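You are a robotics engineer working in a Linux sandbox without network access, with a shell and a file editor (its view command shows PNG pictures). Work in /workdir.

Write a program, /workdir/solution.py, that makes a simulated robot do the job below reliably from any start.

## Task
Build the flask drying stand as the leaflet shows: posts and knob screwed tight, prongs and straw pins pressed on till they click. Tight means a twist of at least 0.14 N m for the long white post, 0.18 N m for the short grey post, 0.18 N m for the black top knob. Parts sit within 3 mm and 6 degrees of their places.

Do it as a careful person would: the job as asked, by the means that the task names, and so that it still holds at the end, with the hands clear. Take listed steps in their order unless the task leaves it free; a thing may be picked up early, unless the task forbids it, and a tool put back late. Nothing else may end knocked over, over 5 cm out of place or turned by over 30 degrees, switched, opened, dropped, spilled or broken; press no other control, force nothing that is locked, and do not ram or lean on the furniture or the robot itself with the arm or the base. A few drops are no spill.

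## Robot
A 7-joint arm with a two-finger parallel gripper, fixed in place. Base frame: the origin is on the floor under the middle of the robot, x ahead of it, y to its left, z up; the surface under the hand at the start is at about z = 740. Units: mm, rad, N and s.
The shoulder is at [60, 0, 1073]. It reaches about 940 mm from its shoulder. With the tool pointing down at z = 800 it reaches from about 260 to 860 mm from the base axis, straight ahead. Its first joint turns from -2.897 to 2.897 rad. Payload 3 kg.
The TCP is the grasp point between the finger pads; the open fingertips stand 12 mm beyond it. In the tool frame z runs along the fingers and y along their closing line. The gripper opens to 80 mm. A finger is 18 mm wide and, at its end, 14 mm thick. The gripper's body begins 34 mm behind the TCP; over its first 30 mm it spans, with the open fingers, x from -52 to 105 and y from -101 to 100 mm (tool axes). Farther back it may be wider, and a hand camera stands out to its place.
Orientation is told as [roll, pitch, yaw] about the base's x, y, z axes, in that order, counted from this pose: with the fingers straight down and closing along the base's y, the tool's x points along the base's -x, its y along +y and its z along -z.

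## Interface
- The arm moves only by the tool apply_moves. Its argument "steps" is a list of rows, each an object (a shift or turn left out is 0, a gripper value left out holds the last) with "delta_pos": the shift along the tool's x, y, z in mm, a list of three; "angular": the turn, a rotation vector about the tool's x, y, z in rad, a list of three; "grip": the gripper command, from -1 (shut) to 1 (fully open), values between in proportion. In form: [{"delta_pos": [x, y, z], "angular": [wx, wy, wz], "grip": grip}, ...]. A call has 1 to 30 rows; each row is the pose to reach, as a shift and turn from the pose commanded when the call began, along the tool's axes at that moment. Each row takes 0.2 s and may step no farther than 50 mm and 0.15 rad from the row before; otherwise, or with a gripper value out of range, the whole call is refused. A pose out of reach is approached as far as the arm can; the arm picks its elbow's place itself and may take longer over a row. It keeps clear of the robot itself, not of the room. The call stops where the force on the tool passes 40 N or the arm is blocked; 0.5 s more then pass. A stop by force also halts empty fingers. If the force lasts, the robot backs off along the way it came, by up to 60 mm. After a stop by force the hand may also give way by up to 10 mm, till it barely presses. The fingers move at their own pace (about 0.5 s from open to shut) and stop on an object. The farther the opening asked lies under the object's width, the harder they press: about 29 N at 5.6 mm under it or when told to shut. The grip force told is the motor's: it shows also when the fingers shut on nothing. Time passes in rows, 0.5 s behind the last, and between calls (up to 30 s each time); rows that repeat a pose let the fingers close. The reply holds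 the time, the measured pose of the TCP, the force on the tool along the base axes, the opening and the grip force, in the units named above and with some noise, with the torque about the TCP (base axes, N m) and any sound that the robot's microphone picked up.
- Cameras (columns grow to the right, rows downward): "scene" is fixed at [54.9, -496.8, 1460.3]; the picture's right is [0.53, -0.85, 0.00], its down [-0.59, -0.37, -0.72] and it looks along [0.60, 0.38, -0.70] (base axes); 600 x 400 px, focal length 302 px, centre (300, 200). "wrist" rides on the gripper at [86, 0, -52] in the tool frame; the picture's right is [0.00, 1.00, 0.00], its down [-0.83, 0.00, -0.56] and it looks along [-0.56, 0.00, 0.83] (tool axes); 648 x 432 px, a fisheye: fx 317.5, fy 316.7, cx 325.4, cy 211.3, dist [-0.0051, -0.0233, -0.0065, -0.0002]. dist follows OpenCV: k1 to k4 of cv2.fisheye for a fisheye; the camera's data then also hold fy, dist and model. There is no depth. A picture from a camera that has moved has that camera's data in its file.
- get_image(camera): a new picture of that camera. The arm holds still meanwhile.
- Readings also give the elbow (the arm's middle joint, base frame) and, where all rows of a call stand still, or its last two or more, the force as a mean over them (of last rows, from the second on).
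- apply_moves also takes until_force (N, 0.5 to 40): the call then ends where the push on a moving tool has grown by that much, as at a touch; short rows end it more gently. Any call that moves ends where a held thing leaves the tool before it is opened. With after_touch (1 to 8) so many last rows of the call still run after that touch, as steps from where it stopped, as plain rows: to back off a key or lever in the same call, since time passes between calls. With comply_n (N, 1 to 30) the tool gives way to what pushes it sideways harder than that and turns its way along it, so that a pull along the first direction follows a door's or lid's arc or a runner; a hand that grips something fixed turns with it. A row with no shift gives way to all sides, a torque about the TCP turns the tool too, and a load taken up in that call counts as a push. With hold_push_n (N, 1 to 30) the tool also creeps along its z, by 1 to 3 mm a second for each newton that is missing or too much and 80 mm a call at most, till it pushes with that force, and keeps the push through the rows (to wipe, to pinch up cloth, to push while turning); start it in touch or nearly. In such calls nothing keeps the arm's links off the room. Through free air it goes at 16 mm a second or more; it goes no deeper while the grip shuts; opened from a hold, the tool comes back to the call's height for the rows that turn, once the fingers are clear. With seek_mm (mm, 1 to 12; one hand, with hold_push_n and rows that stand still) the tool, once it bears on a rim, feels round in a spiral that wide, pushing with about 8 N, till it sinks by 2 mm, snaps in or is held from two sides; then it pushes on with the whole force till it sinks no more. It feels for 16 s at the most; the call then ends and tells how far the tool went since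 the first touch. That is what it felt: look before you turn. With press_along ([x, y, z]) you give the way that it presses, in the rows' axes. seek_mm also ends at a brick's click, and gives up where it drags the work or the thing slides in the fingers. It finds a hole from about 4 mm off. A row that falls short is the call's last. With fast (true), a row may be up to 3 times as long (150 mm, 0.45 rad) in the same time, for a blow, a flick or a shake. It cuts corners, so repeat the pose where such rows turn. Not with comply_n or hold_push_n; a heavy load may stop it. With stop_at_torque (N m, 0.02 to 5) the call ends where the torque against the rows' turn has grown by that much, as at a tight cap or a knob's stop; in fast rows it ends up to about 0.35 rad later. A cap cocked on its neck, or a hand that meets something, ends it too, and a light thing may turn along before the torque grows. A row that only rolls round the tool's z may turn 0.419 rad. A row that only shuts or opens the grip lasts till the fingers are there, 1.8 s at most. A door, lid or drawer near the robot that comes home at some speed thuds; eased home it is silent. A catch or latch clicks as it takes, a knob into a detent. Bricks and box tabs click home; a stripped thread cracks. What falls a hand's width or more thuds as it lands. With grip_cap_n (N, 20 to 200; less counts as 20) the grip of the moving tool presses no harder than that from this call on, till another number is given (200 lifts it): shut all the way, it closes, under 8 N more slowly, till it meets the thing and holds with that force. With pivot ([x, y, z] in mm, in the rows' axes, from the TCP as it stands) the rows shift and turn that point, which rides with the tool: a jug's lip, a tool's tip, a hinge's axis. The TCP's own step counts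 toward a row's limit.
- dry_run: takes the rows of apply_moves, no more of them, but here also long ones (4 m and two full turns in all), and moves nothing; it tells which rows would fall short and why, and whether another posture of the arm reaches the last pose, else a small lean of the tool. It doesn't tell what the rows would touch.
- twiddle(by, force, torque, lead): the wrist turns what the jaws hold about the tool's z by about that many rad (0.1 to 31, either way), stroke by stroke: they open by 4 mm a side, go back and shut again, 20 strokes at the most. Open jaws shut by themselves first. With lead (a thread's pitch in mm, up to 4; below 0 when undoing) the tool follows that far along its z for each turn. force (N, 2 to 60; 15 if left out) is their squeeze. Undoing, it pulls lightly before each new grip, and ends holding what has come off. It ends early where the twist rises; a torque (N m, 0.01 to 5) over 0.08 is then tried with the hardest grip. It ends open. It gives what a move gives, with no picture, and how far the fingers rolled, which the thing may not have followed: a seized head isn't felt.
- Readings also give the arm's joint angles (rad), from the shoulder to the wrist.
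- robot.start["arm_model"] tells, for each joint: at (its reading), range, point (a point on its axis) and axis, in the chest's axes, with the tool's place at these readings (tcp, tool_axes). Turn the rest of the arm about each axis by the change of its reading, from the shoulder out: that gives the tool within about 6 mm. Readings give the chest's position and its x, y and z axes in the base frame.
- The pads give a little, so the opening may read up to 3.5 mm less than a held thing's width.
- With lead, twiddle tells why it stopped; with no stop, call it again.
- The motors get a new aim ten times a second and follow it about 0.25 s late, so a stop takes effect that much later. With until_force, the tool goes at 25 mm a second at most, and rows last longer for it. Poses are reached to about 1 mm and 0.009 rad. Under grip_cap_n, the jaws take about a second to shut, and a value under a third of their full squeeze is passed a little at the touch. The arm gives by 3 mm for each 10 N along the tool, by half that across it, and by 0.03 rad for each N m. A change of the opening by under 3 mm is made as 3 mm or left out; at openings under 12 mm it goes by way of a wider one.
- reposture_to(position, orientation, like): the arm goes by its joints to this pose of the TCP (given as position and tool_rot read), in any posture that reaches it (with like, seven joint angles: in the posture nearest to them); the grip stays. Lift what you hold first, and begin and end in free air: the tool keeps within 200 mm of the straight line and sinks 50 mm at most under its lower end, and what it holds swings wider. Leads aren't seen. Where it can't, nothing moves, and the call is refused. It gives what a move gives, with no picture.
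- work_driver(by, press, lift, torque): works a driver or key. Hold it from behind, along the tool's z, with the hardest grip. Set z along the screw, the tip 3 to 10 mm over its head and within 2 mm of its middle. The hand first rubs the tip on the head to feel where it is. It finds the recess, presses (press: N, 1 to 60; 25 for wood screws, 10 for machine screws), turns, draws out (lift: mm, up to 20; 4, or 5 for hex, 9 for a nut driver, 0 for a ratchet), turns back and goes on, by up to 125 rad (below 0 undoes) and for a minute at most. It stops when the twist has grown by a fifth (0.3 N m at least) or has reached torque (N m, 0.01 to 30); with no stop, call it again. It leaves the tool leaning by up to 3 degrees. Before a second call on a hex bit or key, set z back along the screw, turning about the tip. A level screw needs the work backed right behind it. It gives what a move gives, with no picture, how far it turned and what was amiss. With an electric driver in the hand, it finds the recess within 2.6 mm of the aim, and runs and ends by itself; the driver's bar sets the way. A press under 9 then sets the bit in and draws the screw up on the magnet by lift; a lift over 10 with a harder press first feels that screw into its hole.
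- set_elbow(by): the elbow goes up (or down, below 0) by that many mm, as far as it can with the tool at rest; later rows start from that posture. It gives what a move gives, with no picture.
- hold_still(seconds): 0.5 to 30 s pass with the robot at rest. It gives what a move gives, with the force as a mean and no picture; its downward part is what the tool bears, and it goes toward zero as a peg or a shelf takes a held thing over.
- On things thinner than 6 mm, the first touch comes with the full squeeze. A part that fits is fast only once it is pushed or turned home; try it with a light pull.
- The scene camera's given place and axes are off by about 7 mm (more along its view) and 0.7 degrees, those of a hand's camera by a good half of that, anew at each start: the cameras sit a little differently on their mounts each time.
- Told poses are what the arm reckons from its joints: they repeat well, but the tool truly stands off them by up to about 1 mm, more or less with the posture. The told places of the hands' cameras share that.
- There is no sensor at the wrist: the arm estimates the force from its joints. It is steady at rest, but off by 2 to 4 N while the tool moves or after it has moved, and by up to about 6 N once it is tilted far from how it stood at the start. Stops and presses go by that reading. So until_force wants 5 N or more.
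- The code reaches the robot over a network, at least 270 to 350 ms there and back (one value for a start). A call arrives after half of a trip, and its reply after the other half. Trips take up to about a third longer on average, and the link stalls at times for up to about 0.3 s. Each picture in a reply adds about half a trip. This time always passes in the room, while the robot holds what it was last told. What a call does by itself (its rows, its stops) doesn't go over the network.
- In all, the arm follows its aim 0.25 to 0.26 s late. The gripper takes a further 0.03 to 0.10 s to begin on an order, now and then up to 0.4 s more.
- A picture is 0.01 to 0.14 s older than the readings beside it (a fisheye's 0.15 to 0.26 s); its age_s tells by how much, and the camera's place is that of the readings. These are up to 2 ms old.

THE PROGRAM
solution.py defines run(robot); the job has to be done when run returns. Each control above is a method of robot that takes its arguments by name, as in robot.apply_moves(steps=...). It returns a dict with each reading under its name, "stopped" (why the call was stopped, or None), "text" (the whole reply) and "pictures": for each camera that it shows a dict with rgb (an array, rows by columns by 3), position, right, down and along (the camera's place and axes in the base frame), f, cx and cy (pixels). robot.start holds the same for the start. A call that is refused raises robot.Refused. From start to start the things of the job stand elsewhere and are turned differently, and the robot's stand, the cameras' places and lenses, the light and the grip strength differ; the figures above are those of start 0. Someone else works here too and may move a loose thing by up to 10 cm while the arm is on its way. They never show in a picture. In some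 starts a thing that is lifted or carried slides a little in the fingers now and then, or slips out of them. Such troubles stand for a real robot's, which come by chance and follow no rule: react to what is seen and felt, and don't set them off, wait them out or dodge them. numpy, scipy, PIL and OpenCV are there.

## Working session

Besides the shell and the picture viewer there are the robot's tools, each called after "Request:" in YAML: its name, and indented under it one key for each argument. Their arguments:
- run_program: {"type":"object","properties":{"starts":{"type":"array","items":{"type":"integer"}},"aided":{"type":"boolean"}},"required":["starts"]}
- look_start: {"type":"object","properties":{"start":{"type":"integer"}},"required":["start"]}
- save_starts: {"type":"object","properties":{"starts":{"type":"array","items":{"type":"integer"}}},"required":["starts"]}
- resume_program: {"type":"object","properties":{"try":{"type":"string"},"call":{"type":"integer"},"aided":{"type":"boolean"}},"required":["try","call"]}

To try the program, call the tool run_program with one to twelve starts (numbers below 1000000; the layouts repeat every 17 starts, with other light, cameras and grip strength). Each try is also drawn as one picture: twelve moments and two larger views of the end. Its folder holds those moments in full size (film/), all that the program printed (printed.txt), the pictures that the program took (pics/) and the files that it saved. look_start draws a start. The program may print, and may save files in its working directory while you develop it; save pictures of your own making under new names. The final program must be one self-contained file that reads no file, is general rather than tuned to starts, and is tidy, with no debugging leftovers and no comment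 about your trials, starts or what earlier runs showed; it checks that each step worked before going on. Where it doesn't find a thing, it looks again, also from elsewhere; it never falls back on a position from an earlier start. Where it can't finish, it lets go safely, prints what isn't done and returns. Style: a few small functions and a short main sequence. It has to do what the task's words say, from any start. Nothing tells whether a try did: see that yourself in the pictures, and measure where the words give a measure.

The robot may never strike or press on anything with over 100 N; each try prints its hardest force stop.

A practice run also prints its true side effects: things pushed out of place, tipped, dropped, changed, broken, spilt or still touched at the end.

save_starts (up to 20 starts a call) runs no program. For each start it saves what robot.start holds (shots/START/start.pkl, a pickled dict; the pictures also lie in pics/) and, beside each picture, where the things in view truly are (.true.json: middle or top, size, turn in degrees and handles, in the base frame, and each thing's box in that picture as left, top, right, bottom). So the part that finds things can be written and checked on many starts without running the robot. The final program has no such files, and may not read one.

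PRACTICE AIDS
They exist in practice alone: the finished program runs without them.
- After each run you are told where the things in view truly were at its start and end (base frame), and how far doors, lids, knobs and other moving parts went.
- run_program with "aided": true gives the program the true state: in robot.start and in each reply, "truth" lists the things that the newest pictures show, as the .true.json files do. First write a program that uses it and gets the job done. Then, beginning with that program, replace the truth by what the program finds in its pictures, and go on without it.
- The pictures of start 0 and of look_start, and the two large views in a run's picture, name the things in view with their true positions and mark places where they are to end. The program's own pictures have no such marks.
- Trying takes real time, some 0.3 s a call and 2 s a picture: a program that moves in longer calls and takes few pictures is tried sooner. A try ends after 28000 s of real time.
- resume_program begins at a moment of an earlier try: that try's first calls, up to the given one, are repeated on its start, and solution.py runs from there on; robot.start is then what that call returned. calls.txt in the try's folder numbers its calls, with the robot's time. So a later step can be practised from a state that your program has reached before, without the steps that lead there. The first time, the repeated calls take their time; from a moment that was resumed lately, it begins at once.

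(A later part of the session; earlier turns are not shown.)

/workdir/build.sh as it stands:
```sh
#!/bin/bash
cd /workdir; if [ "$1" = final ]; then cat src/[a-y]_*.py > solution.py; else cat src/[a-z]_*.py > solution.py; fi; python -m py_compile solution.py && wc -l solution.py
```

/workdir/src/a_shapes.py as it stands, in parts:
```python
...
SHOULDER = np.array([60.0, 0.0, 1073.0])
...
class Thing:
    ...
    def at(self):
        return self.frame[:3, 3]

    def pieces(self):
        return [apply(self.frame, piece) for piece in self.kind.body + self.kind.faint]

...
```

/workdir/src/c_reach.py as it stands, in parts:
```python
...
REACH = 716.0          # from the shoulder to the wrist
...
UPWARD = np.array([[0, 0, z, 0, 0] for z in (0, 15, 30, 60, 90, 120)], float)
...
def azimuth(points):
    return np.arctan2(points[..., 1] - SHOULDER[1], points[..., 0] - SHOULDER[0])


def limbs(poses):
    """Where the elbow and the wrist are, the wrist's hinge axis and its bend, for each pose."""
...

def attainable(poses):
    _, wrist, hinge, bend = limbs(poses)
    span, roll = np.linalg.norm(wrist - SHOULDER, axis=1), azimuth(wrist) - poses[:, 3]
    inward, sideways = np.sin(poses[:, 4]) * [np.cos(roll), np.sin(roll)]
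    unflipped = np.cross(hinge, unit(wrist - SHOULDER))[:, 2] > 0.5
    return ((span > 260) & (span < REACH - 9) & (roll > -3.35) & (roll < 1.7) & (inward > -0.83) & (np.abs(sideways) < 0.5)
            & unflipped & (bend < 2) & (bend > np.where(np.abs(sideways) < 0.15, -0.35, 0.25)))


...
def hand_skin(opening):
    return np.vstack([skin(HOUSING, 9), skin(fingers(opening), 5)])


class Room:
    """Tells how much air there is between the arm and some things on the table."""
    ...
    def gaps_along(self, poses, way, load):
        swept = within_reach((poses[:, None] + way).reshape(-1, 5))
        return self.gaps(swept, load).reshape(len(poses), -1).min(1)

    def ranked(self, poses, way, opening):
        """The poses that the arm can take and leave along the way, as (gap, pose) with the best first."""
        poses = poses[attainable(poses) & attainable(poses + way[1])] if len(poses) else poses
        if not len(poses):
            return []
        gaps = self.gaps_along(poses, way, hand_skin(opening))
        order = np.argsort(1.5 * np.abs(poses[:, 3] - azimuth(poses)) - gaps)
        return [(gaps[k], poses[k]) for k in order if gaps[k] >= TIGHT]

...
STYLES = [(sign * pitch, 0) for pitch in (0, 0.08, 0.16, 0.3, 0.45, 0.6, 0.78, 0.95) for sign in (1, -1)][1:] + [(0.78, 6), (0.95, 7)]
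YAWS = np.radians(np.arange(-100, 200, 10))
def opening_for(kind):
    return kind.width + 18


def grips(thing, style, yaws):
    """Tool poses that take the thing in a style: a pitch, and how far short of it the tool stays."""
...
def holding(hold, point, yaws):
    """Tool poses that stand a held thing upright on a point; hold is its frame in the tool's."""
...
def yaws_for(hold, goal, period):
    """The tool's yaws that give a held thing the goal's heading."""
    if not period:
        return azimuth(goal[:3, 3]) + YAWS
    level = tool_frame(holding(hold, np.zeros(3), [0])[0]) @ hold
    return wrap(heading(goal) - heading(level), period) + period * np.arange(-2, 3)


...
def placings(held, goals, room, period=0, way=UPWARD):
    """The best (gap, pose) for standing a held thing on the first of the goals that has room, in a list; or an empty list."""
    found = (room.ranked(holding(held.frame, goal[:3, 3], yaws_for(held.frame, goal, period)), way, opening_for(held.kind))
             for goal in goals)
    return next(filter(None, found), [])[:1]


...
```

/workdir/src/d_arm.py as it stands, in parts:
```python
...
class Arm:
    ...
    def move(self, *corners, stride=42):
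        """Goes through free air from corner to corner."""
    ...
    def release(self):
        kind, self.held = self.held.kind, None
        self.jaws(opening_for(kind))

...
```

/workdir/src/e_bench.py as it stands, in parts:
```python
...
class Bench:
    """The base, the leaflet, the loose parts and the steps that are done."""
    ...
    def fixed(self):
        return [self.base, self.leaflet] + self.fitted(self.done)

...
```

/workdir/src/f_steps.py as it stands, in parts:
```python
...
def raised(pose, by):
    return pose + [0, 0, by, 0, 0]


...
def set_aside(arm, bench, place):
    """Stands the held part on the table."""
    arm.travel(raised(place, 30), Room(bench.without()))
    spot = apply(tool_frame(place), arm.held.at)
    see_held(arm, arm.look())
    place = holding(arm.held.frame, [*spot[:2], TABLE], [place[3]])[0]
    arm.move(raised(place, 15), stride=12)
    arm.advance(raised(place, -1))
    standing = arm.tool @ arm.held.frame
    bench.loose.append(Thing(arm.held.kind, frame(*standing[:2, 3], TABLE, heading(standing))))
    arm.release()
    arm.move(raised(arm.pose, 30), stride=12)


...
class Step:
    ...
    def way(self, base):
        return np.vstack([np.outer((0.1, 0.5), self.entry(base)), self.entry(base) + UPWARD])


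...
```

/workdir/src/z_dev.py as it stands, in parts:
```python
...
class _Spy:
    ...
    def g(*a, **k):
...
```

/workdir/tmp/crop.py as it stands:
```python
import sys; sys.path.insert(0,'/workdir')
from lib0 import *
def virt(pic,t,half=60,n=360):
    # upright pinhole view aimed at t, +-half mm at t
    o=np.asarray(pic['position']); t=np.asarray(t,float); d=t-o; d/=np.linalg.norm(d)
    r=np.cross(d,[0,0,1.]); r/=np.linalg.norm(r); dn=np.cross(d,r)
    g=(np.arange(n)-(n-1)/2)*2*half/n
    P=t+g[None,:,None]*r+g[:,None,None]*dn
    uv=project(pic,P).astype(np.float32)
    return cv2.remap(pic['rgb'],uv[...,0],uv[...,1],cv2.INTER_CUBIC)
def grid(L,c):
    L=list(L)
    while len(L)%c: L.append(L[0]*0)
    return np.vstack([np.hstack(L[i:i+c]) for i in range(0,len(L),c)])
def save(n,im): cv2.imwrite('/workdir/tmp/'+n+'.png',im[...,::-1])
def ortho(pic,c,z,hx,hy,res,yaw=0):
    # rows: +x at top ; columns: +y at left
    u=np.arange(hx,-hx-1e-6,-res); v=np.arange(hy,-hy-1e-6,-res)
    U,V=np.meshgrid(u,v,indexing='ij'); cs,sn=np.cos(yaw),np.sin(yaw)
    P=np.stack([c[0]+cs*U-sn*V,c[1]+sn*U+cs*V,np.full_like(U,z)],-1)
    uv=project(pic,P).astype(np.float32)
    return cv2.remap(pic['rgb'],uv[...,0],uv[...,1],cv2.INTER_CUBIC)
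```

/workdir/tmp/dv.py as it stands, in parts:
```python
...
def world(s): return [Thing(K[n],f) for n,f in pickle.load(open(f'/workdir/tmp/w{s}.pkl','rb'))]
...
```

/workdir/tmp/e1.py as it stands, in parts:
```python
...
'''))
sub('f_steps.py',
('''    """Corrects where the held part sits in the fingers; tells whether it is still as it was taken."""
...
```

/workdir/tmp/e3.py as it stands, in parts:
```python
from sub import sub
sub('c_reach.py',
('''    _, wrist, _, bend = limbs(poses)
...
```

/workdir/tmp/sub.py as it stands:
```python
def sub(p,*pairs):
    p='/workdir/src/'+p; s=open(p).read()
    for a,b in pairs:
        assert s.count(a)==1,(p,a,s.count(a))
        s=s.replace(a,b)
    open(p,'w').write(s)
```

```bash
cd /workdir && cat > tmp/p1.py <<'E'
from sub import sub
sub('f_steps.py',
('''    arm.release()
    arm.move(raised(arm.pose, 30), stride=12)
''','''    arm.release()
    arm.move(raised(arm.pose, np.vstack(bench.loose[-1].pieces())[:, 2].max() + 25 - arm.pose[2]), stride=12)
'''))
E
cd tmp && python p1.py && (timeout 560 python t10.py "range(1,7)" > o1.txt 2>&1 & timeout 560 python t10.py "range(7,13)" > o2.txt 2>&1; wait; grep -c PARK o1.txt o2.txt; grep -E "START|TROUBLE|Error" o1.txt o2.txt; cat o1.txt o2.txt | grep -oE "gap [0-9]+" | sort | uniq -c | sort -k3 -n | head -5;  cat o1.txt o2.txt | grep -oE "\(-?0[.0-9]*, [0-9]\)" | sort | uniq -c); cd ..; ./build.sh
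```

```text
o1.txt:26
o2.txt:17
o1.txt:START 1 [725.03  80.72 740.  ]
o1.txt:TROUBLE the flask prong cannot be reached
o1.txt:START 2 [723.91  80.64 740.  ]
o1.txt:START 3 [725.14 -19.06 740.  ]
o1.txt:START 4 [725.06 -20.04 740.  ]
o1.txt:START 5 [ 725.71 -119.82  740.  ]
o1.txt:START 6 [775.18 -70.58 740.  ]
o2.txt:START 7 [ 724.54 -120.41  740.  ]
o2.txt:START 8 [724.33  79.58 740.  ]
o2.txt:TROUBLE the flask prong cannot be reached
o2.txt:START 9 [ 726.35 -119.93  740.  ]
o2.txt:START 10 [ 773.69 -219.67  740.  ]
o2.txt:TROUBLE the prong tip cannot be reached
o2.txt:START 11 [726.27 -18.71 740.  ]
o2.txt:START 12 [724.68  80.54 740.  ]
      2 gap 7
      2 gap 8
      2 gap 9
      2 gap 10
     23 gap 11
      2 (-0.08, 0)
      3 (-0.16, 0)
     10 (-0.45, 0)
      1 (-0.78, 0)
    151 (0, 0)
      8 (0.08, 0)
      2 (0.16, 0)
      6 (0.3, 0)
      7 (0.45, 0)
      2 (0.6, 0)
      4 (0.78, 0)
1308 solution.py
```

```bash
cd /workdir/tmp && grep -B3 TROUBLE o1.txt o2.txt | cut -c1-150; cat > t42.py <<'E'
from dv import *
for s in (1,8,10):
    W=world(s); b=Bench(); b.base,b.leaflet=W[:2]; b.loose=W[2:]
    for t in b.loose:
        r=np.linalg.norm((t.at-SHOULDER)[:2])
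        if r<800: continue
        room=Room(b.fixed()); out=[]
        for st in STYLES:
            P=grips(t,st,azimuth(t.at)+YAWS); g=room.gaps_along(P,UPWARD,hand_skin(opening_for(t.kind))); span=np.linalg.norm(limbs(P)[1]-SHOULDER,axis=1)
            a=attainable(P)
            k=(span<713)&(g>=6)
            if k.any(): out.append(f'{st}: n{(a&(g>=6)).sum()}/{k.sum()} g{g[k].max():.0f} s{span[k].min():.0f}')
        print(s,t.kind.name,t.at.round(),round(r),out)
E
python t42.py
```

```text
o1.txt-START 1 [725.03  80.72 740.  ]
o1.txt-   short grey post  [597. -15.] (0, 0) yaw   -2 -> -33 gap 25 PARK [ 456. -260.] h 843 t 5
o1.txt-   prong tip        [585.  50.] (0, 0) yaw    5 -> -14 gap 14 PARK [432. -92.] h 800 t 6
o1.txt:TROUBLE the flask prong cannot be reached
--
o2.txt-   prong tip        [504.  52.] (0, 0) yaw    7 -> -21 gap 14 h 960 t 11
o2.txt-   prong tip        [625. 290.] (0, 0) yaw   27 ->   9 gap 14 h 960 t 11
o2.txt-START 8 [724.33  79.58 740.  ]
o2.txt:TROUBLE the flask prong cannot be reached
--
o2.txt-START 10 [ 773.69 -219.67  740.  ]
o2.txt-   prong tip        [ 592. -208.] (0, 0) yaw   29 -> -18 gap 13 PARK [528. -68.] h 825 t 1
o2.txt-   prong tip        [ 560. -288.] (0, 0) yaw  -30 -> -50 gap 25 PARK [ 528. -548.] h 800 t 1
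o2.txt:TROUBLE the prong tip cannot be reached
1 straw pin [801. 307. 740.] 802 ['(0.08, 0): n7/11 g25 s700', '(-0.08, 0): n11/17 g25 s700', '(0.16, 0): n9/11 g25 s685', '(-0.16, 0): n15/17 g25 s685', '(0.3, 0): n9/11 g25 s662', '(-0.3, 0): n15/17 g25 s662', '(0.45, 0): n11/11 g25 s641', '(-0.45, 0): n17/17 g25 s641', '(0.6, 0): n6/11 g25 s626', '(-0.6, 0): n9/17 g25 s626', '(0.78, 0): n4/11 g25 s616', '(-0.78, 0): n4/14 g25 s616', '(0.95, 0): n2/9 g25 s615', '(-0.95, 0): n1/7 g25 s615', '(0.78, 6): n4/11 g25 s610', '(0.95, 7): n2/9 g25 s609']
1 long white post [ 828. -353.  740.] 845 ['(0.3, 0): n3/5 g25 s705', '(-0.3, 0): n3/7 g25 s705', '(0.45, 0): n6/7 g25 s684', '(-0.45, 0): n9/11 g25 s684', '(0.6, 0): n7/7 g25 s669', '(-0.6, 0): n11/11 g25 s669', '(0.78, 0): n5/8 g25 s659', '(-0.78, 0): n7/13 g25 s659', '(0.95, 0): n3/8 g25 s658', '(-0.95, 0): n3/13 g25 s658', '(0.78, 6): n5/8 g25 s653', '(0.95, 7): n3/8 g25 s651']
1 flask prong [894. 384. 740.] 918 ['(0.95, 7): n0/4 g25 s711']
8 seal hanger [ 799. -325.  740.] 807 ['(0.08, 0): n0/4 g25 s712', '(-0.08, 0): n0/5 g25 s712', '(0.16, 0): n6/8 g25 s698', '(-0.16, 0): n9/13 g25 s698', '(0.3, 0): n8/9 g25 s676', '(-0.3, 0): n13/15 g25 s676', '(0.45, 0): n9/9 g25 s658', '(-0.45, 0): n15/15 g25 s658', '(0.6, 0): n6/9 g25 s646', '(-0.6, 0): n9/15 g25 s646', '(0.78, 0): n4/7 g25 s640', '(0.95, 0): n2/5 g25 s640', '(0.78, 6): n4/6 g25 s634', '(0.95, 7): n2/5 g25 s634']
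8 flask prong [842. 336. 740.] 852 ['(0.3, 0): n0/4 g25 s708', '(-0.3, 0): n0/5 g25 s708', '(0.45, 0): n6/6 g25 s686', '(-0.45, 0): n9/9 g25 s686', '(0.6, 0): n7/7 g25 s669', '(-0.6, 0): n11/11 g25 s669', '(0.78, 0): n5/8 g25 s656', '(-0.78, 0): n6/10 g25 s656', '(0.95, 0): n4/8 g25 s653', '(-0.95, 0): n5/10 g25 s653', '(0.78, 6): n5/8 g25 s651', '(0.95, 7): n4/8 g25 s647']
8 flask prong [915. 307. 740.] 908 ['(0.95, 0): n0/1 g10 s710', '(-0.95, 0): n0/1 g10 s710', '(0.78, 6): n0/1 g9 s711', '(0.95, 7): n0/2 g25 s703']
10 prong tip [ 785. -504.  740.] 883 ['(0.78, 6): n0/4 g12 s708']
10 long white post [ 816. -427.  740.] 868 ['(0.45, 0): n1/4 g25 s707', '(-0.45, 0): n1/5 g25 s707', '(0.6, 0): n5/6 g25 s692', '(-0.6, 0): n7/9 g25 s692', '(0.78, 0): n5/6 g25 s681', '(-0.78, 0): n5/6 g25 s681', '(0.95, 0): n4/7 g24 s680', '(-0.95, 0): n1/4 g25 s680', '(0.78, 6): n5/7 g25 s676', '(0.95, 7): n4/7 g24 s673']
10 flask prong [ 638. -618.  740.] 846 ['(0.3, 0): n4/5 g25 s702', '(-0.3, 0): n5/7 g25 s702', '(0.45, 0): n6/7 g25 s680', '(-0.45, 0): n9/11 g25 s680', '(0.6, 0): n7/8 g25 s663', '(-0.6, 0): n11/13 g25 s663', '(0.78, 0): n5/8 g25 s651', '(-0.78, 0): n7/13 g25 s651', '(0.95, 0): n3/8 g25 s648', '(-0.95, 0): n3/13 g25 s648', '(0.78, 6): n5/8 g25 s645', '(0.95, 7): n3/8 g25 s642']
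10 flask prong [ 904. -275.  740.] 888 ['(0.6, 0): n3/4 g25 s705', '(-0.6, 0): n3/5 g25 s705', '(0.78, 0): n5/6 g25 s692', '(-0.78, 0): n7/9 g25 s692', '(0.95, 0): n4/6 g25 s689', '(-0.95, 0): n5/9 g25 s689', '(0.78, 6): n5/6 g25 s686', '(0.95, 7): n4/6 g25 s682']
```

```bash
cd /workdir && cat > tmp/p1.py <<'E'
from sub import sub
sub('c_reach.py',
('def attainable(poses):\n','def attainable(poses, spare):\n    """Which poses the arm can take well, with some reach to spare."""\n'),
('(span < REACH - 9)','(span < REACH - spare)'),
('def ranked(self, poses, way, opening):','def ranked(self, poses, way, opening, spare=3):'),
('poses[attainable(poses) & attainable(poses + way[1])]','poses[attainable(poses, spare) & attainable(poses + way[1], spare)]'),
('''    found = (room.ranked(holding(held.frame, goal[:3, 3], yaws_for(held.frame, goal, period)), way, opening_for(held.kind))
             for goal in goals)
''','''    poses = (holding(held.frame, goal[:3, 3], yaws_for(held.frame, goal, period)) for goal in goals)
    found = (room.ranked(choices, way, opening_for(held.kind), spare=9) for choices in poses)
'''))
E
cd tmp && python p1.py && (timeout 560 python t10.py "range(1,7)" > o1.txt 2>&1 & timeout 560 python t10.py "range(7,13)" > o2.txt 2>&1; wait; grep -c PARK o1.txt o2.txt; grep -E "TROUBLE|Error" o1.txt o2.txt; cat o1.txt o2.txt | grep -oE "gap [0-9]+" | sort | uniq -c | sort -k3 -n | head -5;  cat o1.txt o2.txt | grep -oE "\(-?0[.0-9]*, [0-9]\)" | sort | uniq -c); cd ..; ./build.sh
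```

```text
o1.txt:28
o2.txt:21
      2 gap 7
      2 gap 8
      5 gap 9
      2 gap 10
     27 gap 11
      5 (-0.08, 0)
      1 (-0.3, 0)
     14 (-0.45, 0)
      2 (-0.6, 0)
    194 (0, 0)
      8 (0.08, 0)
      5 (0.16, 0)
      8 (0.3, 0)
      7 (0.45, 0)
      4 (0.6, 0)
      2 (0.78, 0)
      1 (0.78, 6)
      2 (0.95, 7)
1309 solution.py
```

```bash
cd /workdir && sed -i 's/def ranked(self, poses, way, opening, spare=3):/def ranked(self, poses, way, opening, spare=1):/' src/c_reach.py && ./build.sh
```

```text
1309 solution.py
```

Request:
run_program:
  starts: [29,30,31,32,33,51,35,36,37,38,39,41]

```text
start 29: the program ran to its end; ended at 1184 s after 678 calls; force stops 0; side effects: none; picture: runs/029_start29/film.png
truly, at the start (base frame, mm): white drip tray middle [406.0, 0.0, 750.0], turned -9.0 degrees; green prong tip middle [529.0, 244.0, 752.0], turned 124.0 degrees; green prong tip middle [576.0, 262.0, 752.0], turned -164.0 degrees; green prong tip middle [865.0, -248.0, 752.0], turned -109.0 degrees; green prong tip middle [535.0, -277.0, 752.0], turned -104.0 degrees; brush cup middle [438.0, 403.0, 776.0], turned 156.0 degrees; green lid dish middle [563.0, -148.0, 750.0], turned -105.0 degrees; seal hanger middle [380.0, -273.0, 750.0], turned -110.0 degrees; flask prong middle [592.0, 386.0, 809.0], turned -57.0 degrees; flask prong middle [849.0, 272.0, 809.0], turned 43.0 degrees; flask prong middle [785.0, -221.0, 809.0], turned 120.0 degrees; flask prong middle [749.0, -300.0, 809.0], turned -120.0 degrees; straw pin middle [636.0, 273.0, 790.0], turned -86.0 degrees; straw pin middle [697.0, 403.0, 790.0], turned -115.0 degrees; long white post middle [735.0, -154.0, 795.0], turned 52.0 degrees;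 short grey post middle [552.0, 101.0, 782.0], turned 8.0 degrees
truly, at the end (base frame, mm): white drip tray middle [684.0, 80.0, 758.0], turned -90.0 degrees; green prong tip middle [680.0, 193.0, 918.0], turned 115.0 degrees; green prong tip middle [770.0, 193.0, 918.0], turned -106.0 degrees; green prong tip middle [770.0, -31.0, 918.0], turned -56.0 degrees; green prong tip middle [680.0, -32.0, 918.0], turned -67.0 degrees; brush cup middle [676.0, 80.0, 814.0], turned 107.0 degrees; green lid dish middle [766.0, 81.0, 866.0], turned -92.0 degrees; seal hanger middle [753.0, 81.0, 938.0], turned -90.0 degrees; flask prong middle [680.0, 192.0, 848.0], turned -105.0 degrees; flask prong middle [770.0, 193.0, 848.0], turned -50.0 degrees; flask prong middle [771.0, -31.0, 848.0], turned 175.0 degrees; flask prong middle [681.0, -32.0, 848.0], turned -81.0 degrees; straw pin middle [667.0, 24.0, 828.0], turned -87.0 degrees; straw pin middle [667.0, 136.0, 828.0], turned 151.0 degrees; long white post middle [765.0, 81.0, 833.0], turned -29.0 degrees; short grey post middle [765.0, 81.0, 918.0], turned -25.0 degrees
Setback: the prong tip is not where it was.
The stand is built.

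start 30: the program ran to its end; ended at 1185 s after 691 calls; force stops 0; side effects: none; picture: runs/029_start30/film.png
truly, at the start (base frame, mm): white drip tray middle [357.0, 454.0, 750.0], turned 133.0 degrees; green prong tip middle [604.0, 56.0, 752.0], turned 149.0 degrees; green prong tip middle [627.0, 336.0, 752.0], turned -63.0 degrees; green prong tip middle [747.0, -104.0, 752.0], turned -69.0 degrees; green prong tip middle [553.0, -264.0, 752.0], turned -32.0 degrees; brush cup middle [566.0, 530.0, 776.0], turned -121.0 degrees; green lid dish middle [478.0, 146.0, 750.0], turned 163.0 degrees; seal hanger middle [534.0, -376.0, 750.0], turned 10.0 degrees; flask prong middle [807.0, 368.0, 809.0], turned -168.0 degrees; flask prong middle [771.0, 287.0, 809.0], turned 45.0 degrees; flask prong middle [680.0, -171.0, 809.0], turned -80.0 degrees; flask prong middle [593.0, -82.0, 809.0], turned -99.0 degrees; straw pin middle [603.0, 230.0, 790.0], turned -94.0 degrees; straw pin middle [853.0, 297.0, 790.0], turned -86.0 degrees; long white post middle [854.0, 6.0, 795.0], turned 26.0 degrees; short grey post middle [832.0, -382.0, 782.0], turned -99.0 degrees
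truly, at the end (base frame, mm): white drip tray middle [681.0, 81.0, 758.0], turned -90.0 degrees; green prong tip middle [681.0, -31.0, 918.0], turned -80.0 degrees; green prong tip middle [770.0, 193.0, 918.0], turned -70.0 degrees; green prong tip middle [771.0, -31.0, 918.0], turned -23.0 degrees; green prong tip middle [680.0, 192.0, 918.0], turned 13.0 degrees; brush cup middle [676.0, 80.0, 814.0], turned -171.0 degrees; green lid dish middle [766.0, 81.0, 866.0], turned 161.0 degrees; seal hanger middle [772.0, 91.0, 938.0], turned 150.0 degrees; flask prong middle [770.0, 193.0, 848.0], turned 92.0 degrees; flask prong middle [680.0, 192.0, 848.0], turned 9.0 degrees; flask prong middle [771.0, -31.0, 848.0], turned 12.0 degrees; flask prong middle [681.0, -32.0, 848.0], turned -73.0 degrees; straw pin middle [668.0, 24.0, 828.0], turned -64.0 degrees; straw pin middle [667.0, 136.0, 830.0], turned 157.0 degrees; long white post middle [766.0, 81.0, 833.0], turned 32.0 degrees; short grey post middle [766.0, 81.0, 918.0], turned 163.0 degrees
Setback: the lid dish is not where it was.
The stand is built.

start 31: the program ran to its end; ended at 1133 s after 628 calls; force stops 0; side effects: none; picture: runs/029_start31/film.png
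truly, at the start (base frame, mm): white drip tray middle [485.0, 339.0, 750.0], turned 179.0 degrees; green prong tip middle [625.0, 313.0, 752.0], turned 158.0 degrees; green prong tip middle [534.0, 100.0, 752.0], turned 5.0 degrees; green prong tip middle [597.0, -390.0, 752.0], turned -71.0 degrees; green prong tip middle [506.0, -249.0, 752.0], turned 77.0 degrees; brush cup middle [773.0, 315.0, 776.0], turned 12.0 degrees; green lid dish middle [714.0, -393.0, 750.0], turned -30.0 degrees; seal hanger middle [465.0, -62.0, 750.0], turned 14.0 degrees; flask prong middle [400.0, 115.0, 809.0], turned 113.0 degrees; flask prong middle [597.0, 202.0, 809.0], turned 166.0 degrees; flask prong middle [857.0, -125.0, 809.0], turned -177.0 degrees; flask prong middle [872.0, -391.0, 809.0], turned -156.0 degrees; straw pin middle [649.0, 203.0, 790.0], turned -119.0 degrees; straw pin middle [810.0, 201.0, 790.0], turned -120.0 degrees; long white post middle [614.0, -274.0, 795.0], turned 79.0 degrees; short grey post middle [725.0, -268.0, 782.0], turned -171.0 degrees
truly, at the end (base frame, mm): white drip tray middle [684.0, -18.0, 758.0], turned -90.0 degrees; green prong tip middle [680.0, 93.0, 918.0], turned 139.0 degrees; green prong tip middle [770.0, 93.0, 918.0], turned 50.0 degrees; green prong tip middle [681.0, -131.0, 918.0], turned -47.0 degrees; green prong tip middle [771.0, -131.0, 918.0], turned 45.0 degrees; brush cup middle [675.0, -19.0, 814.0], turned 16.0 degrees; green lid dish middle [765.0, -19.0, 866.0], turned -1.0 degrees; seal hanger middle [754.0, -19.0, 938.0], turned -90.0 degrees; flask prong middle [681.0, -131.0, 848.0], turned 113.0 degrees; flask prong middle [770.0, 93.0, 848.0], turned -158.0 degrees; flask prong middle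 [771.0, -131.0, 848.0], turned -18.0 degrees; flask prong middle [680.0, 93.0, 848.0], turned -131.0 degrees; straw pin middle [668.0, -75.0, 829.0], turned 102.0 degrees; straw pin middle [667.0, 37.0, 828.0], turned 178.0 degrees; long white post middle [765.0, -19.0, 833.0], turned 104.0 degrees; short grey post middle [765.0, -19.0, 918.0], turned -178.0 degrees
The stand is built.

start 32: the program ran to its end; ended at 1098 s after 620 calls; force stops 0; side effects: none; picture: runs/029_start32/film.png
truly, at the start (base frame, mm): white drip tray middle [414.0, 188.0, 750.0], turned 81.0 degrees; green prong tip middle [624.0, 336.0, 752.0], turned -116.0 degrees; green prong tip middle [782.0, 400.0, 752.0], turned -164.0 degrees; green prong tip middle [760.0, -346.0, 752.0], turned -14.0 degrees; green prong tip middle [327.0, -115.0, 752.0], turned 122.0 degrees; brush cup middle [602.0, 467.0, 776.0], turned -40.0 degrees; green lid dish middle [505.0, -422.0, 750.0], turned -66.0 degrees; seal hanger middle [442.0, -106.0, 750.0], turned 142.0 degrees; flask prong middle [830.0, 377.0, 809.0], turned 5.0 degrees; flask prong middle [836.0, 288.0, 809.0], turned -59.0 degrees; flask prong middle [628.0, -251.0, 809.0], turned 47.0 degrees; flask prong middle [721.0, -257.0, 809.0], turned -4.0 degrees; straw pin middle [620.0, 281.0, 790.0], turned -66.0 degrees; straw pin middle [721.0, 320.0, 790.0], turned -80.0 degrees; long white post middle [743.0, -200.0, 795.0], turned 71.0 degrees; short grey post middle [744.0, -123.0, 782.0], turned -88.0 degrees
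truly, at the end (base frame, mm): white drip tray middle [684.0, 81.0, 758.0], turned -90.0 degrees; green prong tip middle [770.0, 192.0, 918.0], turned -106.0 degrees; green prong tip middle [680.0, 192.0, 918.0], turned 44.0 degrees; green prong tip middle [770.0, -32.0, 918.0], turned 51.0 degrees; green prong tip middle [680.0, -32.0, 918.0], turned 122.0 degrees; brush cup middle [675.0, 80.0, 814.0], turned -83.0 degrees; green lid dish middle [765.0, 80.0, 866.0], turned -16.0 degrees; seal hanger middle [771.0, 90.0, 938.0], turned 148.0 degrees; flask prong middle [680.0, 192.0, 848.0], turned -74.0 degrees; flask prong middle [770.0, 192.0, 848.0], turned 157.0 degrees; flask prong middle [680.0, -32.0, 848.0], turned 90.0 degrees; flask prong middle [770.0, -32.0, 848.0], turned 93.0 degrees; straw pin middle [667.0, 24.0, 828.0], turned -42.0 degrees; straw pin middle [667.0, 136.0, 828.0], turned -152.0 degrees; long white post middle [765.0, 80.0, 833.0], turned 43.0 degrees; short grey post middle [765.0, 80.0, 918.0], turned -56.0 degrees
Setback: the drip tray slid in the fingers.
The stand is built.

start 33: the program ran to its end; ended at 1201 s after 665 calls; force stops 0; side effects: none; picture: runs/029_start33/film.png
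truly, at the start (base frame, mm): white drip tray middle [455.0, 222.0, 750.0], turned 115.0 degrees; green prong tip middle [554.0, 82.0, 752.0], turned 1.0 degrees; green prong tip middle [707.0, 257.0, 752.0], turned -6.0 degrees; green prong tip middle [722.0, -433.0, 752.0], turned -106.0 degrees; green prong tip middle [758.0, -218.0, 752.0], turned 31.0 degrees; brush cup middle [619.0, 348.0, 776.0], turned -136.0 degrees; green lid dish middle [464.0, -33.0, 750.0], turned 110.0 degrees; seal hanger middle [632.0, -282.0, 750.0], turned 1.0 degrees; flask prong middle [696.0, 340.0, 809.0], turned -161.0 degrees; flask prong middle [637.0, 240.0, 809.0], turned 5.0 degrees; flask prong middle [853.0, -51.0, 809.0], turned -20.0 degrees; flask prong middle [553.0, -133.0, 809.0], turned -122.0 degrees; straw pin middle [611.0, 178.0, 790.0], turned -84.0 degrees; straw pin middle [710.0, 202.0, 790.0], turned -86.0 degrees; long white post middle [846.0, -352.0, 795.0], turned -74.0 degrees; short grey post middle [468.0, -255.0, 782.0], turned -48.0 degrees
truly, at the end (base frame, mm): white drip tray middle [683.0, -20.0, 758.0], turned -90.0 degrees; green prong tip middle [679.0, -132.0, 918.0], turned -10.0 degrees; green prong tip middle [771.0, 91.0, 918.0], turned 20.0 degrees; green prong tip middle [680.0, 92.0, 918.0], turned -67.0 degrees; green prong tip middle [769.0, -132.0, 918.0], turned 59.0 degrees; brush cup middle [674.0, -20.0, 814.0], turned -121.0 degrees; green lid dish middle [764.0, -21.0, 866.0], turned 102.0 degrees; seal hanger middle [771.0, -30.0, 938.0], turned 30.0 degrees; flask prong middle [681.0, 92.0, 848.0], turned 147.0 degrees; flask prong middle [771.0, 91.0, 848.0], turned 40.0 degrees; flask prong middle [769.0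, -133.0, 848.0], turned 53.0 degrees; flask prong middle [679.0, -132.0, 848.0], turned -89.0 degrees; straw pin middle [666.0, -76.0, 828.0], turned 29.0 degrees; straw pin middle [667.0, 36.0, 828.0], turned -141.0 degrees; long white post middle [765.0, -21.0, 833.0], turned 178.0 degrees; short grey post middle [765.0, -21.0, 918.0], turned -1.0 degrees
The stand is built.

start 51: the program ran to its end; ended at 1249 s after 685 calls; force stops 0; side effects: none; picture: runs/029_start51/film.png
truly, at the start (base frame, mm): white drip tray middle [501.0, 343.0, 750.0], turned 53.0 degrees; green prong tip middle [877.0, 295.0, 752.0], turned -163.0 degrees; green prong tip middle [721.0, 297.0, 752.0], turned -58.0 degrees; green prong tip middle [649.0, -300.0, 752.0], turned 76.0 degrees; green prong tip middle [548.0, 51.0, 752.0], turned 33.0 degrees; brush cup middle [781.0, 181.0, 776.0], turned 166.0 degrees; green lid dish middle [539.0, -73.0, 750.0], turned -103.0 degrees; seal hanger middle [741.0, -319.0, 750.0], turned 48.0 degrees; flask prong middle [578.0, 171.0, 809.0], turned 19.0 degrees; flask prong middle [787.0, 279.0, 809.0], turned 68.0 degrees; flask prong middle [539.0, -266.0, 809.0], turned 100.0 degrees; flask prong middle [487.0, -398.0, 809.0], turned 78.0 degrees; straw pin middle [671.0, 197.0, 790.0], turned -56.0 degrees; straw pin middle [718.0, 249.0, 790.0], turned -124.0 degrees; long white post middle [624.0, -440.0, 795.0], turned 20.0 degrees; short grey post middle [650.0, -210.0, 782.0], turned -50.0 degrees
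truly, at the end (base frame, mm): white drip tray middle [684.0, -20.0, 758.0], turned -90.0 degrees; green prong tip middle [928.0, 232.0, 752.0], turned -165.0 degrees; green prong tip middle [770.0, 92.0, 918.0], turned -22.0 degrees; green prong tip middle [770.0, -132.0, 918.0], turned 43.0 degrees; green prong tip middle [680.0, -132.0, 918.0], turned 4.0 degrees; brush cup middle [676.0, -20.0, 814.0], turned 100.0 degrees; green lid dish middle [766.0, -20.0, 866.0], turned -107.0 degrees; seal hanger middle [754.0, -20.0, 938.0], turned -88.0 degrees; flask prong middle [680.0, -132.0, 848.0], turned 20.0 degrees; flask prong middle [770.0, 92.0, 848.0], turned 103.0 degrees; flask prong middle [770.0, -132.0, 848.0], turned -159.0 degrees; flask prong middle [680.0, 92.0, 848.0], turned 100.0 degrees; straw pin middle [667.0, 36.0, 828.0], turned -142.0 degrees; straw pin middle [667.0, -76.0, 828.0], turned 119.0 degrees; long white post middle [765.0, -20.0, 833.0], turned 56.0 degrees; short grey post middle [765.0, -20.0, 918.0], turned 24.0 degrees
Setback: the prong tip is not where it was.
Setback: the prong tip cannot be reached.
Setback: the prong tip cannot be reached.
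Setback: the prong tip cannot be reached.
Setback: the prong tip cannot be reached.
Not done: prong tip.

start 35: the program ran to its end; ended at 1133 s after 641 calls; force stops 0; side effects: none; picture: runs/029_start35/film.png
truly, at the start (base frame, mm): white drip tray middle [453.0, 302.0, 750.0], turned 62.0 degrees; green prong tip middle [585.0, 50.0, 752.0], turned -109.0 degrees; green prong tip middle [615.0, 481.0, 752.0], turned -41.0 degrees; green prong tip middle [706.0, -247.0, 752.0], turned -160.0 degrees; green prong tip middle [806.0, -247.0, 752.0], turned -13.0 degrees; brush cup middle [607.0, 541.0, 776.0], turned 95.0 degrees; green lid dish middle [556.0, -157.0, 750.0], turned 163.0 degrees; seal hanger middle [739.0, -352.0, 750.0], turned 68.0 degrees; flask prong middle [894.0, 384.0, 809.0], turned 13.0 degrees; flask prong middle [481.0, 501.0, 809.0], turned -121.0 degrees; flask prong middle [586.0, -286.0, 809.0], turned -57.0 degrees; flask prong middle [710.0, -116.0, 809.0], turned 102.0 degrees; straw pin middle [801.0, 307.0, 790.0], turned -115.0 degrees; straw pin middle [676.0, 319.0, 790.0], turned -78.0 degrees; long white post middle [827.0, -354.0, 795.0], turned 80.0 degrees; short grey post middle [597.0, -15.0, 782.0], turned -132.0 degrees
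truly, at the end (base frame, mm): white drip tray middle [684.0, 80.0, 758.0], turned -90.0 degrees; green prong tip middle [681.0, 192.0, 918.0], turned -97.0 degrees; green prong tip middle [771.0, 192.0, 918.0], turned -25.0 degrees; green prong tip middle [680.0, -32.0, 918.0], turned -132.0 degrees; green prong tip middle [770.0, -32.0, 918.0], turned 43.0 degrees; brush cup middle [675.0, 80.0, 814.0], turned -13.0 degrees; green lid dish middle [766.0, 80.0, 866.0], turned -173.0 degrees; seal hanger middle [771.0, 69.0, 938.0], turned 30.0 degrees; flask prong middle [680.0, 192.0, 848.0], turned 126.0 degrees; flask prong middle [770.0, 192.0, 848.0], turned -115.0 degrees; flask prong middle [680.0, -32.0, 848.0], turned -11.0 degrees; flask prong middle [770.0, -32.0, 848.0], turned -172.0 degrees; straw pin middle [668.0, 136.0, 828.0], turned -177.0 degrees; straw pin middle [667.0, 24.0, 828.0], turned -53.0 degrees; long white post middle [765.0, 80.0, 833.0], turned -39.0 degrees; short grey post middle [765.0, 80.0, 918.0], turned -157.0 degrees
The stand is built.

start 36: the program ran to its end; ended at 1267 s after 695 calls; force stops 0; side effects: none; picture: runs/029_start36/film.png
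truly, at the start (base frame, mm): white drip tray middle [512.0, 319.0, 750.0], turned -81.0 degrees; green prong tip middle [499.0, 217.0, 752.0], turned -31.0 degrees; green prong tip middle [476.0, 514.0, 752.0], turned -85.0 degrees; green prong tip middle [738.0, -110.0, 752.0], turned 140.0 degrees; green prong tip middle [851.0, -205.0, 752.0], turned 14.0 degrees; brush cup middle [686.0, 497.0, 776.0], turned -89.0 degrees; green lid dish middle [510.0, -225.0, 750.0], turned -92.0 degrees; seal hanger middle [634.0, -302.0, 750.0], turned 114.0 degrees; flask prong middle [860.0, -26.0, 809.0], turned -15.0 degrees; flask prong middle [804.0, 308.0, 809.0], turned 61.0 degrees; flask prong middle [528.0, 147.0, 809.0], turned -61.0 degrees; flask prong middle [897.0, -277.0, 809.0], turned 29.0 degrees; straw pin middle [658.0, 273.0, 790.0], turned -103.0 degrees; straw pin middle [713.0, 308.0, 790.0], turned -63.0 degrees; long white post middle [600.0, -150.0, 795.0], turned 146.0 degrees; short grey post middle [829.0, -391.0, 782.0], turned -36.0 degrees
truly, at the end (base frame, mm): white drip tray middle [684.0, 82.0, 758.0], turned -90.0 degrees; green prong tip middle [770.0, 194.0, 918.0], turned -2.0 degrees; green prong tip middle [680.0, 193.0, 918.0], turned -119.0 degrees; green prong tip middle [771.0, -30.0, 918.0], turned -172.0 degrees; green prong tip middle [681.0, -31.0, 918.0], turned 171.0 degrees; brush cup middle [675.0, 81.0, 814.0], turned -129.0 degrees; green lid dish middle [766.0, 81.0, 866.0], turned -59.0 degrees; seal hanger middle [771.0, 92.0, 938.0], turned 153.0 degrees; flask prong middle [771.0, -31.0, 848.0], turned 64.0 degrees; flask prong middle [770.0, 193.0, 848.0], turned -18.0 degrees; flask prong middle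 [680.0, 193.0, 848.0], turned -84.0 degrees; flask prong middle [681.0, -31.0, 848.0], turned -86.0 degrees; straw pin middle [668.0, 25.0, 828.0], turned -78.0 degrees; straw pin middle [667.0, 137.0, 828.0], turned -124.0 degrees; long white post middle [766.0, 81.0, 833.0], turned 169.0 degrees; short grey post middle [766.0, 81.0, 918.0], turned -165.0 degrees
Setback: the flask prong slid in the fingers.
Setback: the flask prong slipped out of the fingers.
The stand is built.

start 37: the program ran to its end; ended at 1143 s after 676 calls; force stops 0; side effects: none; picture: runs/029_start37/film.png
truly, at the start (base frame, mm): white drip tray middle [404.0, 295.0, 750.0], turned -160.0 degrees; green prong tip middle [675.0, 394.0, 752.0], turned -154.0 degrees; green prong tip middle [851.0, 114.0, 752.0], turned -88.0 degrees; green prong tip middle [671.0, -416.0, 752.0], turned -147.0 degrees; green prong tip middle [536.0, -224.0, 752.0], turned 89.0 degrees; brush cup middle [823.0, 305.0, 776.0], turned -51.0 degrees; green lid dish middle [499.0, -88.0, 750.0], turned 103.0 degrees; seal hanger middle [754.0, -335.0, 750.0], turned -108.0 degrees; flask prong middle [656.0, 259.0, 809.0], turned 161.0 degrees; flask prong middle [634.0, 469.0, 809.0], turned -152.0 degrees; flask prong middle [732.0, -222.0, 809.0], turned 166.0 degrees; flask prong middle [616.0, -359.0, 809.0], turned 94.0 degrees; straw pin middle [856.0, 60.0, 790.0], turned -88.0 degrees; straw pin middle [761.0, 257.0, 790.0], turned -87.0 degrees; long white post middle [884.0, -311.0, 795.0], turned 157.0 degrees; short grey post middle [591.0, -173.0, 782.0], turned -67.0 degrees
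truly, at the end (base frame, mm): white drip tray middle [684.0, -19.0, 758.0], turned -90.0 degrees; green prong tip middle [681.0, 92.0, 918.0], turned -179.0 degrees; green prong tip middle [770.0, 92.0, 918.0], turned -57.0 degrees; green prong tip middle [680.0, -132.0, 918.0], turned -125.0 degrees; green prong tip middle [770.0, -132.0, 918.0], turned 52.0 degrees; brush cup middle [676.0, -20.0, 814.0], turned -115.0 degrees; green lid dish middle [766.0, -20.0, 866.0], turned 102.0 degrees; seal hanger middle [771.0, -10.0, 938.0], turned 149.0 degrees; flask prong middle [771.0, 92.0, 848.0], turned -166.0 degrees; flask prong middle [681.0, 92.0, 848.0], turned 147.0 degrees; flask prong middle [770.0, -132.0, 848.0], turned -106.0 degrees; flask prong middle [680.0, -132.0, 848.0], turned 146.0 degrees; straw pin middle [667.0, -76.0, 828.0], turned -39.0 degrees; straw pin middle [667.0, 36.0, 828.0], turned -162.0 degrees; long white post middle [765.0, -20.0, 833.0], turned -154.0 degrees; short grey post middle [765.0, -20.0, 918.0], turned -77.0 degrees
The stand is built.

start 38: the program ran to its end; ended at 1373 s after 723 calls; force stops 0; side effects: none; picture: runs/029_start38/film.png
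truly, at the start (base frame, mm): white drip tray middle [512.0, 102.0, 750.0], turned 118.0 degrees; green prong tip middle [718.0, 263.0, 752.0], turned -140.0 degrees; green prong tip middle [652.0, 280.0, 752.0], turned -82.0 degrees; green prong tip middle [762.0, -232.0, 752.0], turned -114.0 degrees; green prong tip middle [506.0, -144.0, 752.0], turned 90.0 degrees; brush cup middle [703.0, 373.0, 776.0], turned 17.0 degrees; green lid dish middle [359.0, -363.0, 750.0], turned 134.0 degrees; seal hanger middle [579.0, -377.0, 750.0], turned 30.0 degrees; flask prong middle [564.0, -39.0, 809.0], turned -3.0 degrees; flask prong middle [798.0, 275.0, 809.0], turned -78.0 degrees; flask prong middle [643.0, -233.0, 809.0], turned 159.0 degrees; flask prong middle [599.0, -147.0, 809.0], turned 89.0 degrees; straw pin middle [667.0, 232.0, 790.0], turned -85.0 degrees; straw pin middle [727.0, 208.0, 790.0], turned -101.0 degrees; long white post middle [561.0, -284.0, 795.0], turned -126.0 degrees; short grey post middle [356.0, -164.0, 782.0], turned -34.0 degrees
truly, at the end (base frame, mm): white drip tray middle [684.0, -21.0, 758.0], turned -90.0 degrees; green prong tip middle [771.0, 91.0, 918.0], turned -105.0 degrees; green prong tip middle [681.0, 91.0, 918.0], turned -99.0 degrees; green prong tip middle [770.0, -132.0, 918.0], turned -86.0 degrees; green prong tip middle [680.0, -132.0, 918.0], turned 95.0 degrees; brush cup middle [675.0, -21.0, 814.0], turned -15.0 degrees; green lid dish middle [765.0, -20.0, 866.0], turned 173.0 degrees; seal hanger middle [771.0, -30.0, 938.0], turned 30.0 degrees; flask prong middle [681.0, 92.0, 848.0], turned -9.0 degrees; flask prong middle [771.0, 91.0, 848.0], turned -42.0 degrees; flask prong middle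 [770.0, -133.0, 848.0], turned -111.0 degrees; flask prong middle [680.0, -132.0, 848.0], turned 113.0 degrees; straw pin middle [667.0, 36.0, 829.0], turned -151.0 degrees; straw pin middle [667.0, -76.0, 828.0], turned -75.0 degrees; long white post middle [765.0, -20.0, 833.0], turned -138.0 degrees; short grey post middle [765.0, -20.0, 918.0], turned -31.0 degrees
Setback: the drip tray slipped out of the fingers.
Setback: the drip tray slipped out of the fingers.
Setback: the drip tray slid in the fingers.
Setback: the seal hanger slipped out of the fingers.
The stand is built.

start 39: the program ran to its end; ended at 1510 s after 811 calls; force stops 0; side effects: none; picture: runs/029_start39/film.png
truly, at the start (base frame, mm): white drip tray middle [432.0, 73.0, 750.0], turned 102.0 degrees; green prong tip middle [660.0, 100.0, 752.0], turned 4.0 degrees; green prong tip middle [578.0, -39.0, 752.0], turned -6.0 degrees; green prong tip middle [623.0, -614.0, 752.0], turned 10.0 degrees; green prong tip middle [419.0, -359.0, 752.0], turned 168.0 degrees; brush cup middle [520.0, 272.0, 776.0], turned 27.0 degrees; green lid dish middle [524.0, -283.0, 750.0], turned -83.0 degrees; seal hanger middle [836.0, -423.0, 750.0], turned 95.0 degrees; flask prong middle [563.0, 24.0, 809.0], turned 164.0 degrees; flask prong middle [581.0, 93.0, 809.0], turned 97.0 degrees; flask prong middle [847.0, -178.0, 809.0], turned 57.0 degrees; flask prong middle [599.0, -451.0, 809.0], turned -45.0 degrees; straw pin middle [779.0, 71.0, 790.0], turned -56.0 degrees; straw pin middle [686.0, 202.0, 790.0], turned -58.0 degrees; long white post middle [764.0, -520.0, 795.0], turned -114.0 degrees; short grey post middle [592.0, -147.0, 782.0], turned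 164.0 degrees
truly, at the end (base frame, mm): white drip tray middle [681.0, -119.0, 758.0], turned -90.0 degrees; green prong tip middle [770.0, -7.0, 918.0], turned 68.0 degrees; green prong tip middle [680.0, -8.0, 918.0], turned -89.0 degrees; green prong tip middle [681.0, -231.0, 918.0], turned -167.0 degrees; brush cup middle [676.0, -119.0, 814.0], turned -15.0 degrees; green lid dish middle [765.0, -119.0, 866.0], turned -61.0 degrees; seal hanger middle [753.0, -120.0, 938.0], turned -89.0 degrees; flask prong middle [770.0, -8.0, 848.0], turned -139.0 degrees; flask prong middle [680.0, -8.0, 848.0], turned 25.0 degrees; flask prong middle [771.0, -232.0, 848.0], turned -178.0 degrees; flask prong middle [681.0, -232.0, 848.0], turned 14.0 degrees; straw pin middle [668.0, -176.0, 828.0], turned -18.0 degrees; straw pin middle [667.0, -64.0, 828.0], turned -100.0 degrees; long white post middle [765.0, -120.0, 833.0], turned 63.0 degrees; short grey post middle [765.0, -120.0, 918.0], turned 138.0 degrees; black top knob middle [765.0, -120.0, 959.0], turned 59.0 degrees
Setback: the lid dish sticks on its way down.
Setback: the flask prong slid in the fingers.
The stand is built.

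start 41: the program ran to its end; ended at 591 s after 309 calls; force stops 0; side effects: none; picture: runs/029_start41/film.png
truly, at the start (base frame, mm): white drip tray middle [409.0, 186.0, 750.0], turned -19.0 degrees; green prong tip middle [626.0, 291.0, 752.0], turned -43.0 degrees; green prong tip middle [799.0, 182.0, 752.0], turned 20.0 degrees; green prong tip middle [480.0, -223.0, 752.0], turned -38.0 degrees; green prong tip middle [538.0, -144.0, 752.0], turned 36.0 degrees; brush cup middle [814.0, 271.0, 776.0], turned 39.0 degrees; green lid dish middle [538.0, -25.0, 750.0], turned -66.0 degrees; seal hanger middle [564.0, -377.0, 750.0], turned 162.0 degrees; flask prong middle [700.0, 240.0, 809.0], turned 111.0 degrees; flask prong middle [941.0, 190.0, 809.0], turned 102.0 degrees; flask prong middle [808.0, -439.0, 809.0], turned 22.0 degrees; flask prong middle [613.0, -511.0, 809.0], turned -173.0 degrees; straw pin middle [666.0, 124.0, 790.0], turned -111.0 degrees; straw pin middle [589.0, 93.0, 790.0], turned -97.0 degrees; long white post middle [413.0, -432.0, 795.0], turned -101.0 degrees; short grey post middle [747.0, -315.0, 782.0], turned 53.0 degrees
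truly, at the end (base frame, mm): white drip tray middle [683.0, -120.0, 758.0], turned -90.0 degrees; green prong tip middle [626.0, 291.0, 752.0], turned -43.0 degrees; green prong tip middle [799.0, 182.0, 752.0], turned 20.0 degrees; green prong tip middle [480.0, -223.0, 752.0], turned -38.0 degrees; green prong tip middle [481.0, 51.0, 752.0], turned 50.0 degrees; brush cup middle [814.0, 271.0, 776.0], turned 39.0 degrees; green lid dish middle [765.0, -120.0, 866.0], turned -85.0 degrees; seal hanger middle [771.0, -130.0, 938.0], turned 33.0 degrees; flask prong middle [700.0, 240.0, 809.0], turned 111.0 degrees; flask prong middle [941.0, 190.0, 809.0], turned 102.0 degrees; flask prong middle [808.0, -439.0, 809.0], turned 22.0 degrees; flask prong middle [613.0, -511.0, 809.0], turned -173.0 degrees; straw pin middle [666.0, 124.0, 790.0], turned -111.0 degrees; straw pin middle [589.0, 93.0, 790.0], turned -97.0 degrees; long white post middle [765.0, -120.0, 833.0], turned -60.0 degrees; short grey post middle [765.0, -120.0, 918.0], turned 98.0 degrees
Setback: the seal hanger is not where it was.
Setback: the arm does not reach that far.
Setback: the arm does not reach that far.
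Setback: the arm does not reach that far.
Setback: the arm does not reach that far.
Setback: the arm does not reach that far.
Setback: the arm does not reach that far.
Setback: the arm does not reach that far.
Setback: the arm does not reach that far.
Not done: top knob, brush cup, straw pin, straw pin, flask prong, flask prong, flask prong, flask prong, prong tip, prong tip, prong tip, prong tip.
```

```bash
cd /workdir && W=230 tmp/before 029_start41 "does not reach" 16 | grep -v pic$;  W=230 tmp/lg 029_start41 "does not reach" 14 | grep -v pic$; echo; tmp/lg 029_start30 "carry_out (8" 45 | grep -A12 engage | cut -c1-150
```

```text
[ 279 p 54 t 548.8] < see_held True [-0.08 0.02 20.6 ]
[ 280 p 54 t 550.9] apply 2 [ 765.3 -119.4 985.5] [-0. 0.01 -0.21] F [ 2. -2. -1.] Tz 0.12 w 24.6 j [ 1.7 1.18 1.53 -0.46] 
[ 280 p 54 t 550.9] < line_up [ 765.26 -118.66 948.6 -0.2 0. ] [-0.08 0.02 20.6 ]
[ 280 p 54 t 550.9] < base [ 725.3 -118.62 740. ] -0.0007
[ 280 p 54 t 550.9] > engage 
[ 281 p 54 t 556.2] apply 22 {'until_force': 10} [ 766.3 -119.1 952.2] [-0. 0. -0.21] F [ 6. -4. 4.] Tz 0.11 w 24.6 j [ 1.74 1.2 1.48 -0.47] 
[ 282 p 54 t 557.4] apply 2 {'until_force': 10} [ 766.2 -119. 949.5] [-0. 0. -0.21] F [ 9. -2. 5.] Tz 0.18 w 24.6 j [ 1.74 1.21 1.48 -0.47] 
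[ 283 p 54 t 559.2] apply 1 [ 766.3 -119.2 949.4] [-0. 0. -0.21] F [ 1. -2. 2.] Tz 0.16 w 43.5 j [ 1.74 1.21 1.48 -0.47] 
[ 284 p 54 t 560.9] apply 4 [ 764.2 -119.5 1001.5] [-0. 0. -0.21] F [ 1. -2. 1.] Tz 0.04 w 43.5 j [ 1.7 1.16 1.54 -0.46] 
[ 285 p 55 t 560.9] > carry_out (5, 'top knob')
[ 285 p 55 t 560.9] > fetch 
[ 285 p 55 t 560.9] > pick_up ('top knob', ([ 522.5 , -533.01, 740. ]), (0, 0), ([ 522.5 , -533.01, 755. , 0.02, 0. ]), ([ 765.3 , -118.65, 963. , 0.01, 0. ]), 13)
[ 286 p 55 t 563.1] apply 1 [ 764.2 -119.5 1001.5] [-0. 0. -0.21] F [ 1. -2. 1.] Tz 0.1 w 49.6 j [ 1.7 1.16 1.54 -0.45] 
[ 287 p 55 t 566.4] apply 19 [ 586. -421.8 1002.1] [-0. -0. -0.04] F [ 1. -1. 1.] Tz 0.18 w 49.6 j [ 1.56 1.24 1.58 -1.22] 
[ 288 p 55 t 567.4] apply 5 [ 584.9 -422.8 1001.5] [-0. -0. -0.04] F [ 1. -0. 0.] Tz 0.12 w 49.6 j [ 1.58 1.23 1.57 -1.22] 
[ 288 p 55 t 567.4] ! pick_up the arm does not reach that far
[ 288 p 55 t 567.4] ! fetch the arm does not reach that far
[ 288 p 55 t 567.4] ! pick_up the arm does not reach that far
[ 288 p 55 t 567.4] ! fetch the arm does not reach that far
[ 288 p 55 t 567.4] ! carry_out the arm does not reach that far
[ 288 p 55 t 567.4] > recover 
[ 289 p 55 t 568.9] apply 1 [ 585.1 -422.6 1001.3] [-0. -0. -0.04] F [ 1. -0. 0.] Tz 0.12 w 67.5 j [ 1.58 1.23 1.57 -1.22] 
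[ 290 p 55 t 570.0] apply 4 [ 586.3 -421.5 1010.1] [-0. -0. -0.04] F [ 1. -2. 1.] Tz 0.02 w 67.5 j [ 1.57 1.22 1.58 -1.21] 
[ 291 p 55 t 571.0] apply 3 [ 586.5 -420.4 1022.6] [-0. -0. -0.04] F [ 2. -1. 1.] Tz 0.05 w 67.5 j [ 1.62 1.13 1.54 -1.2 ] 
[ 291 p 55 t 571.0] ! recover the arm does not reach that far
[ 291 p 55 t 571.0] > recover 
[ 292 p 55 t 572.3] apply 1 [ 586.4 -420.7 1022.4] [-0. -0. -0.04] F [ 2. -2. 1.] Tz 0.05 w 79.7 j [ 1.61 1.13 1.54 -1.2 ] 
[ 293 p 55 t 573.3] apply 4 [ 587.8 -419.3 1033.1] [-0. -0. -0.04] F [ 1. -1. -1.] Tz -0.02 w 79.7 j [ 1.61 1.12 1.56 -1.19] 
[ 294 p 55 t 574.4] apply 3 [ 588.2 -418.9 1041.9] [-0. -0. -0.03] F [ 0. -1. 1.] Tz 0.01 w 79.7 j [ 1.62 1.09 1.55 -1.19] 
[ 294 p 55 t 574.4] ! recover the arm does not reach that far
[ 294 p 55 t 574.4] > recover 
[ 295 p 55 t 575.5] apply 1 [ 588.4 -418.6 1042.4] [-0. -0. -0.03] F [ 1. -2. 2.] Tz 0.01 w 79.7 j [ 1.62 1.09 1.55 -1.19] 
```

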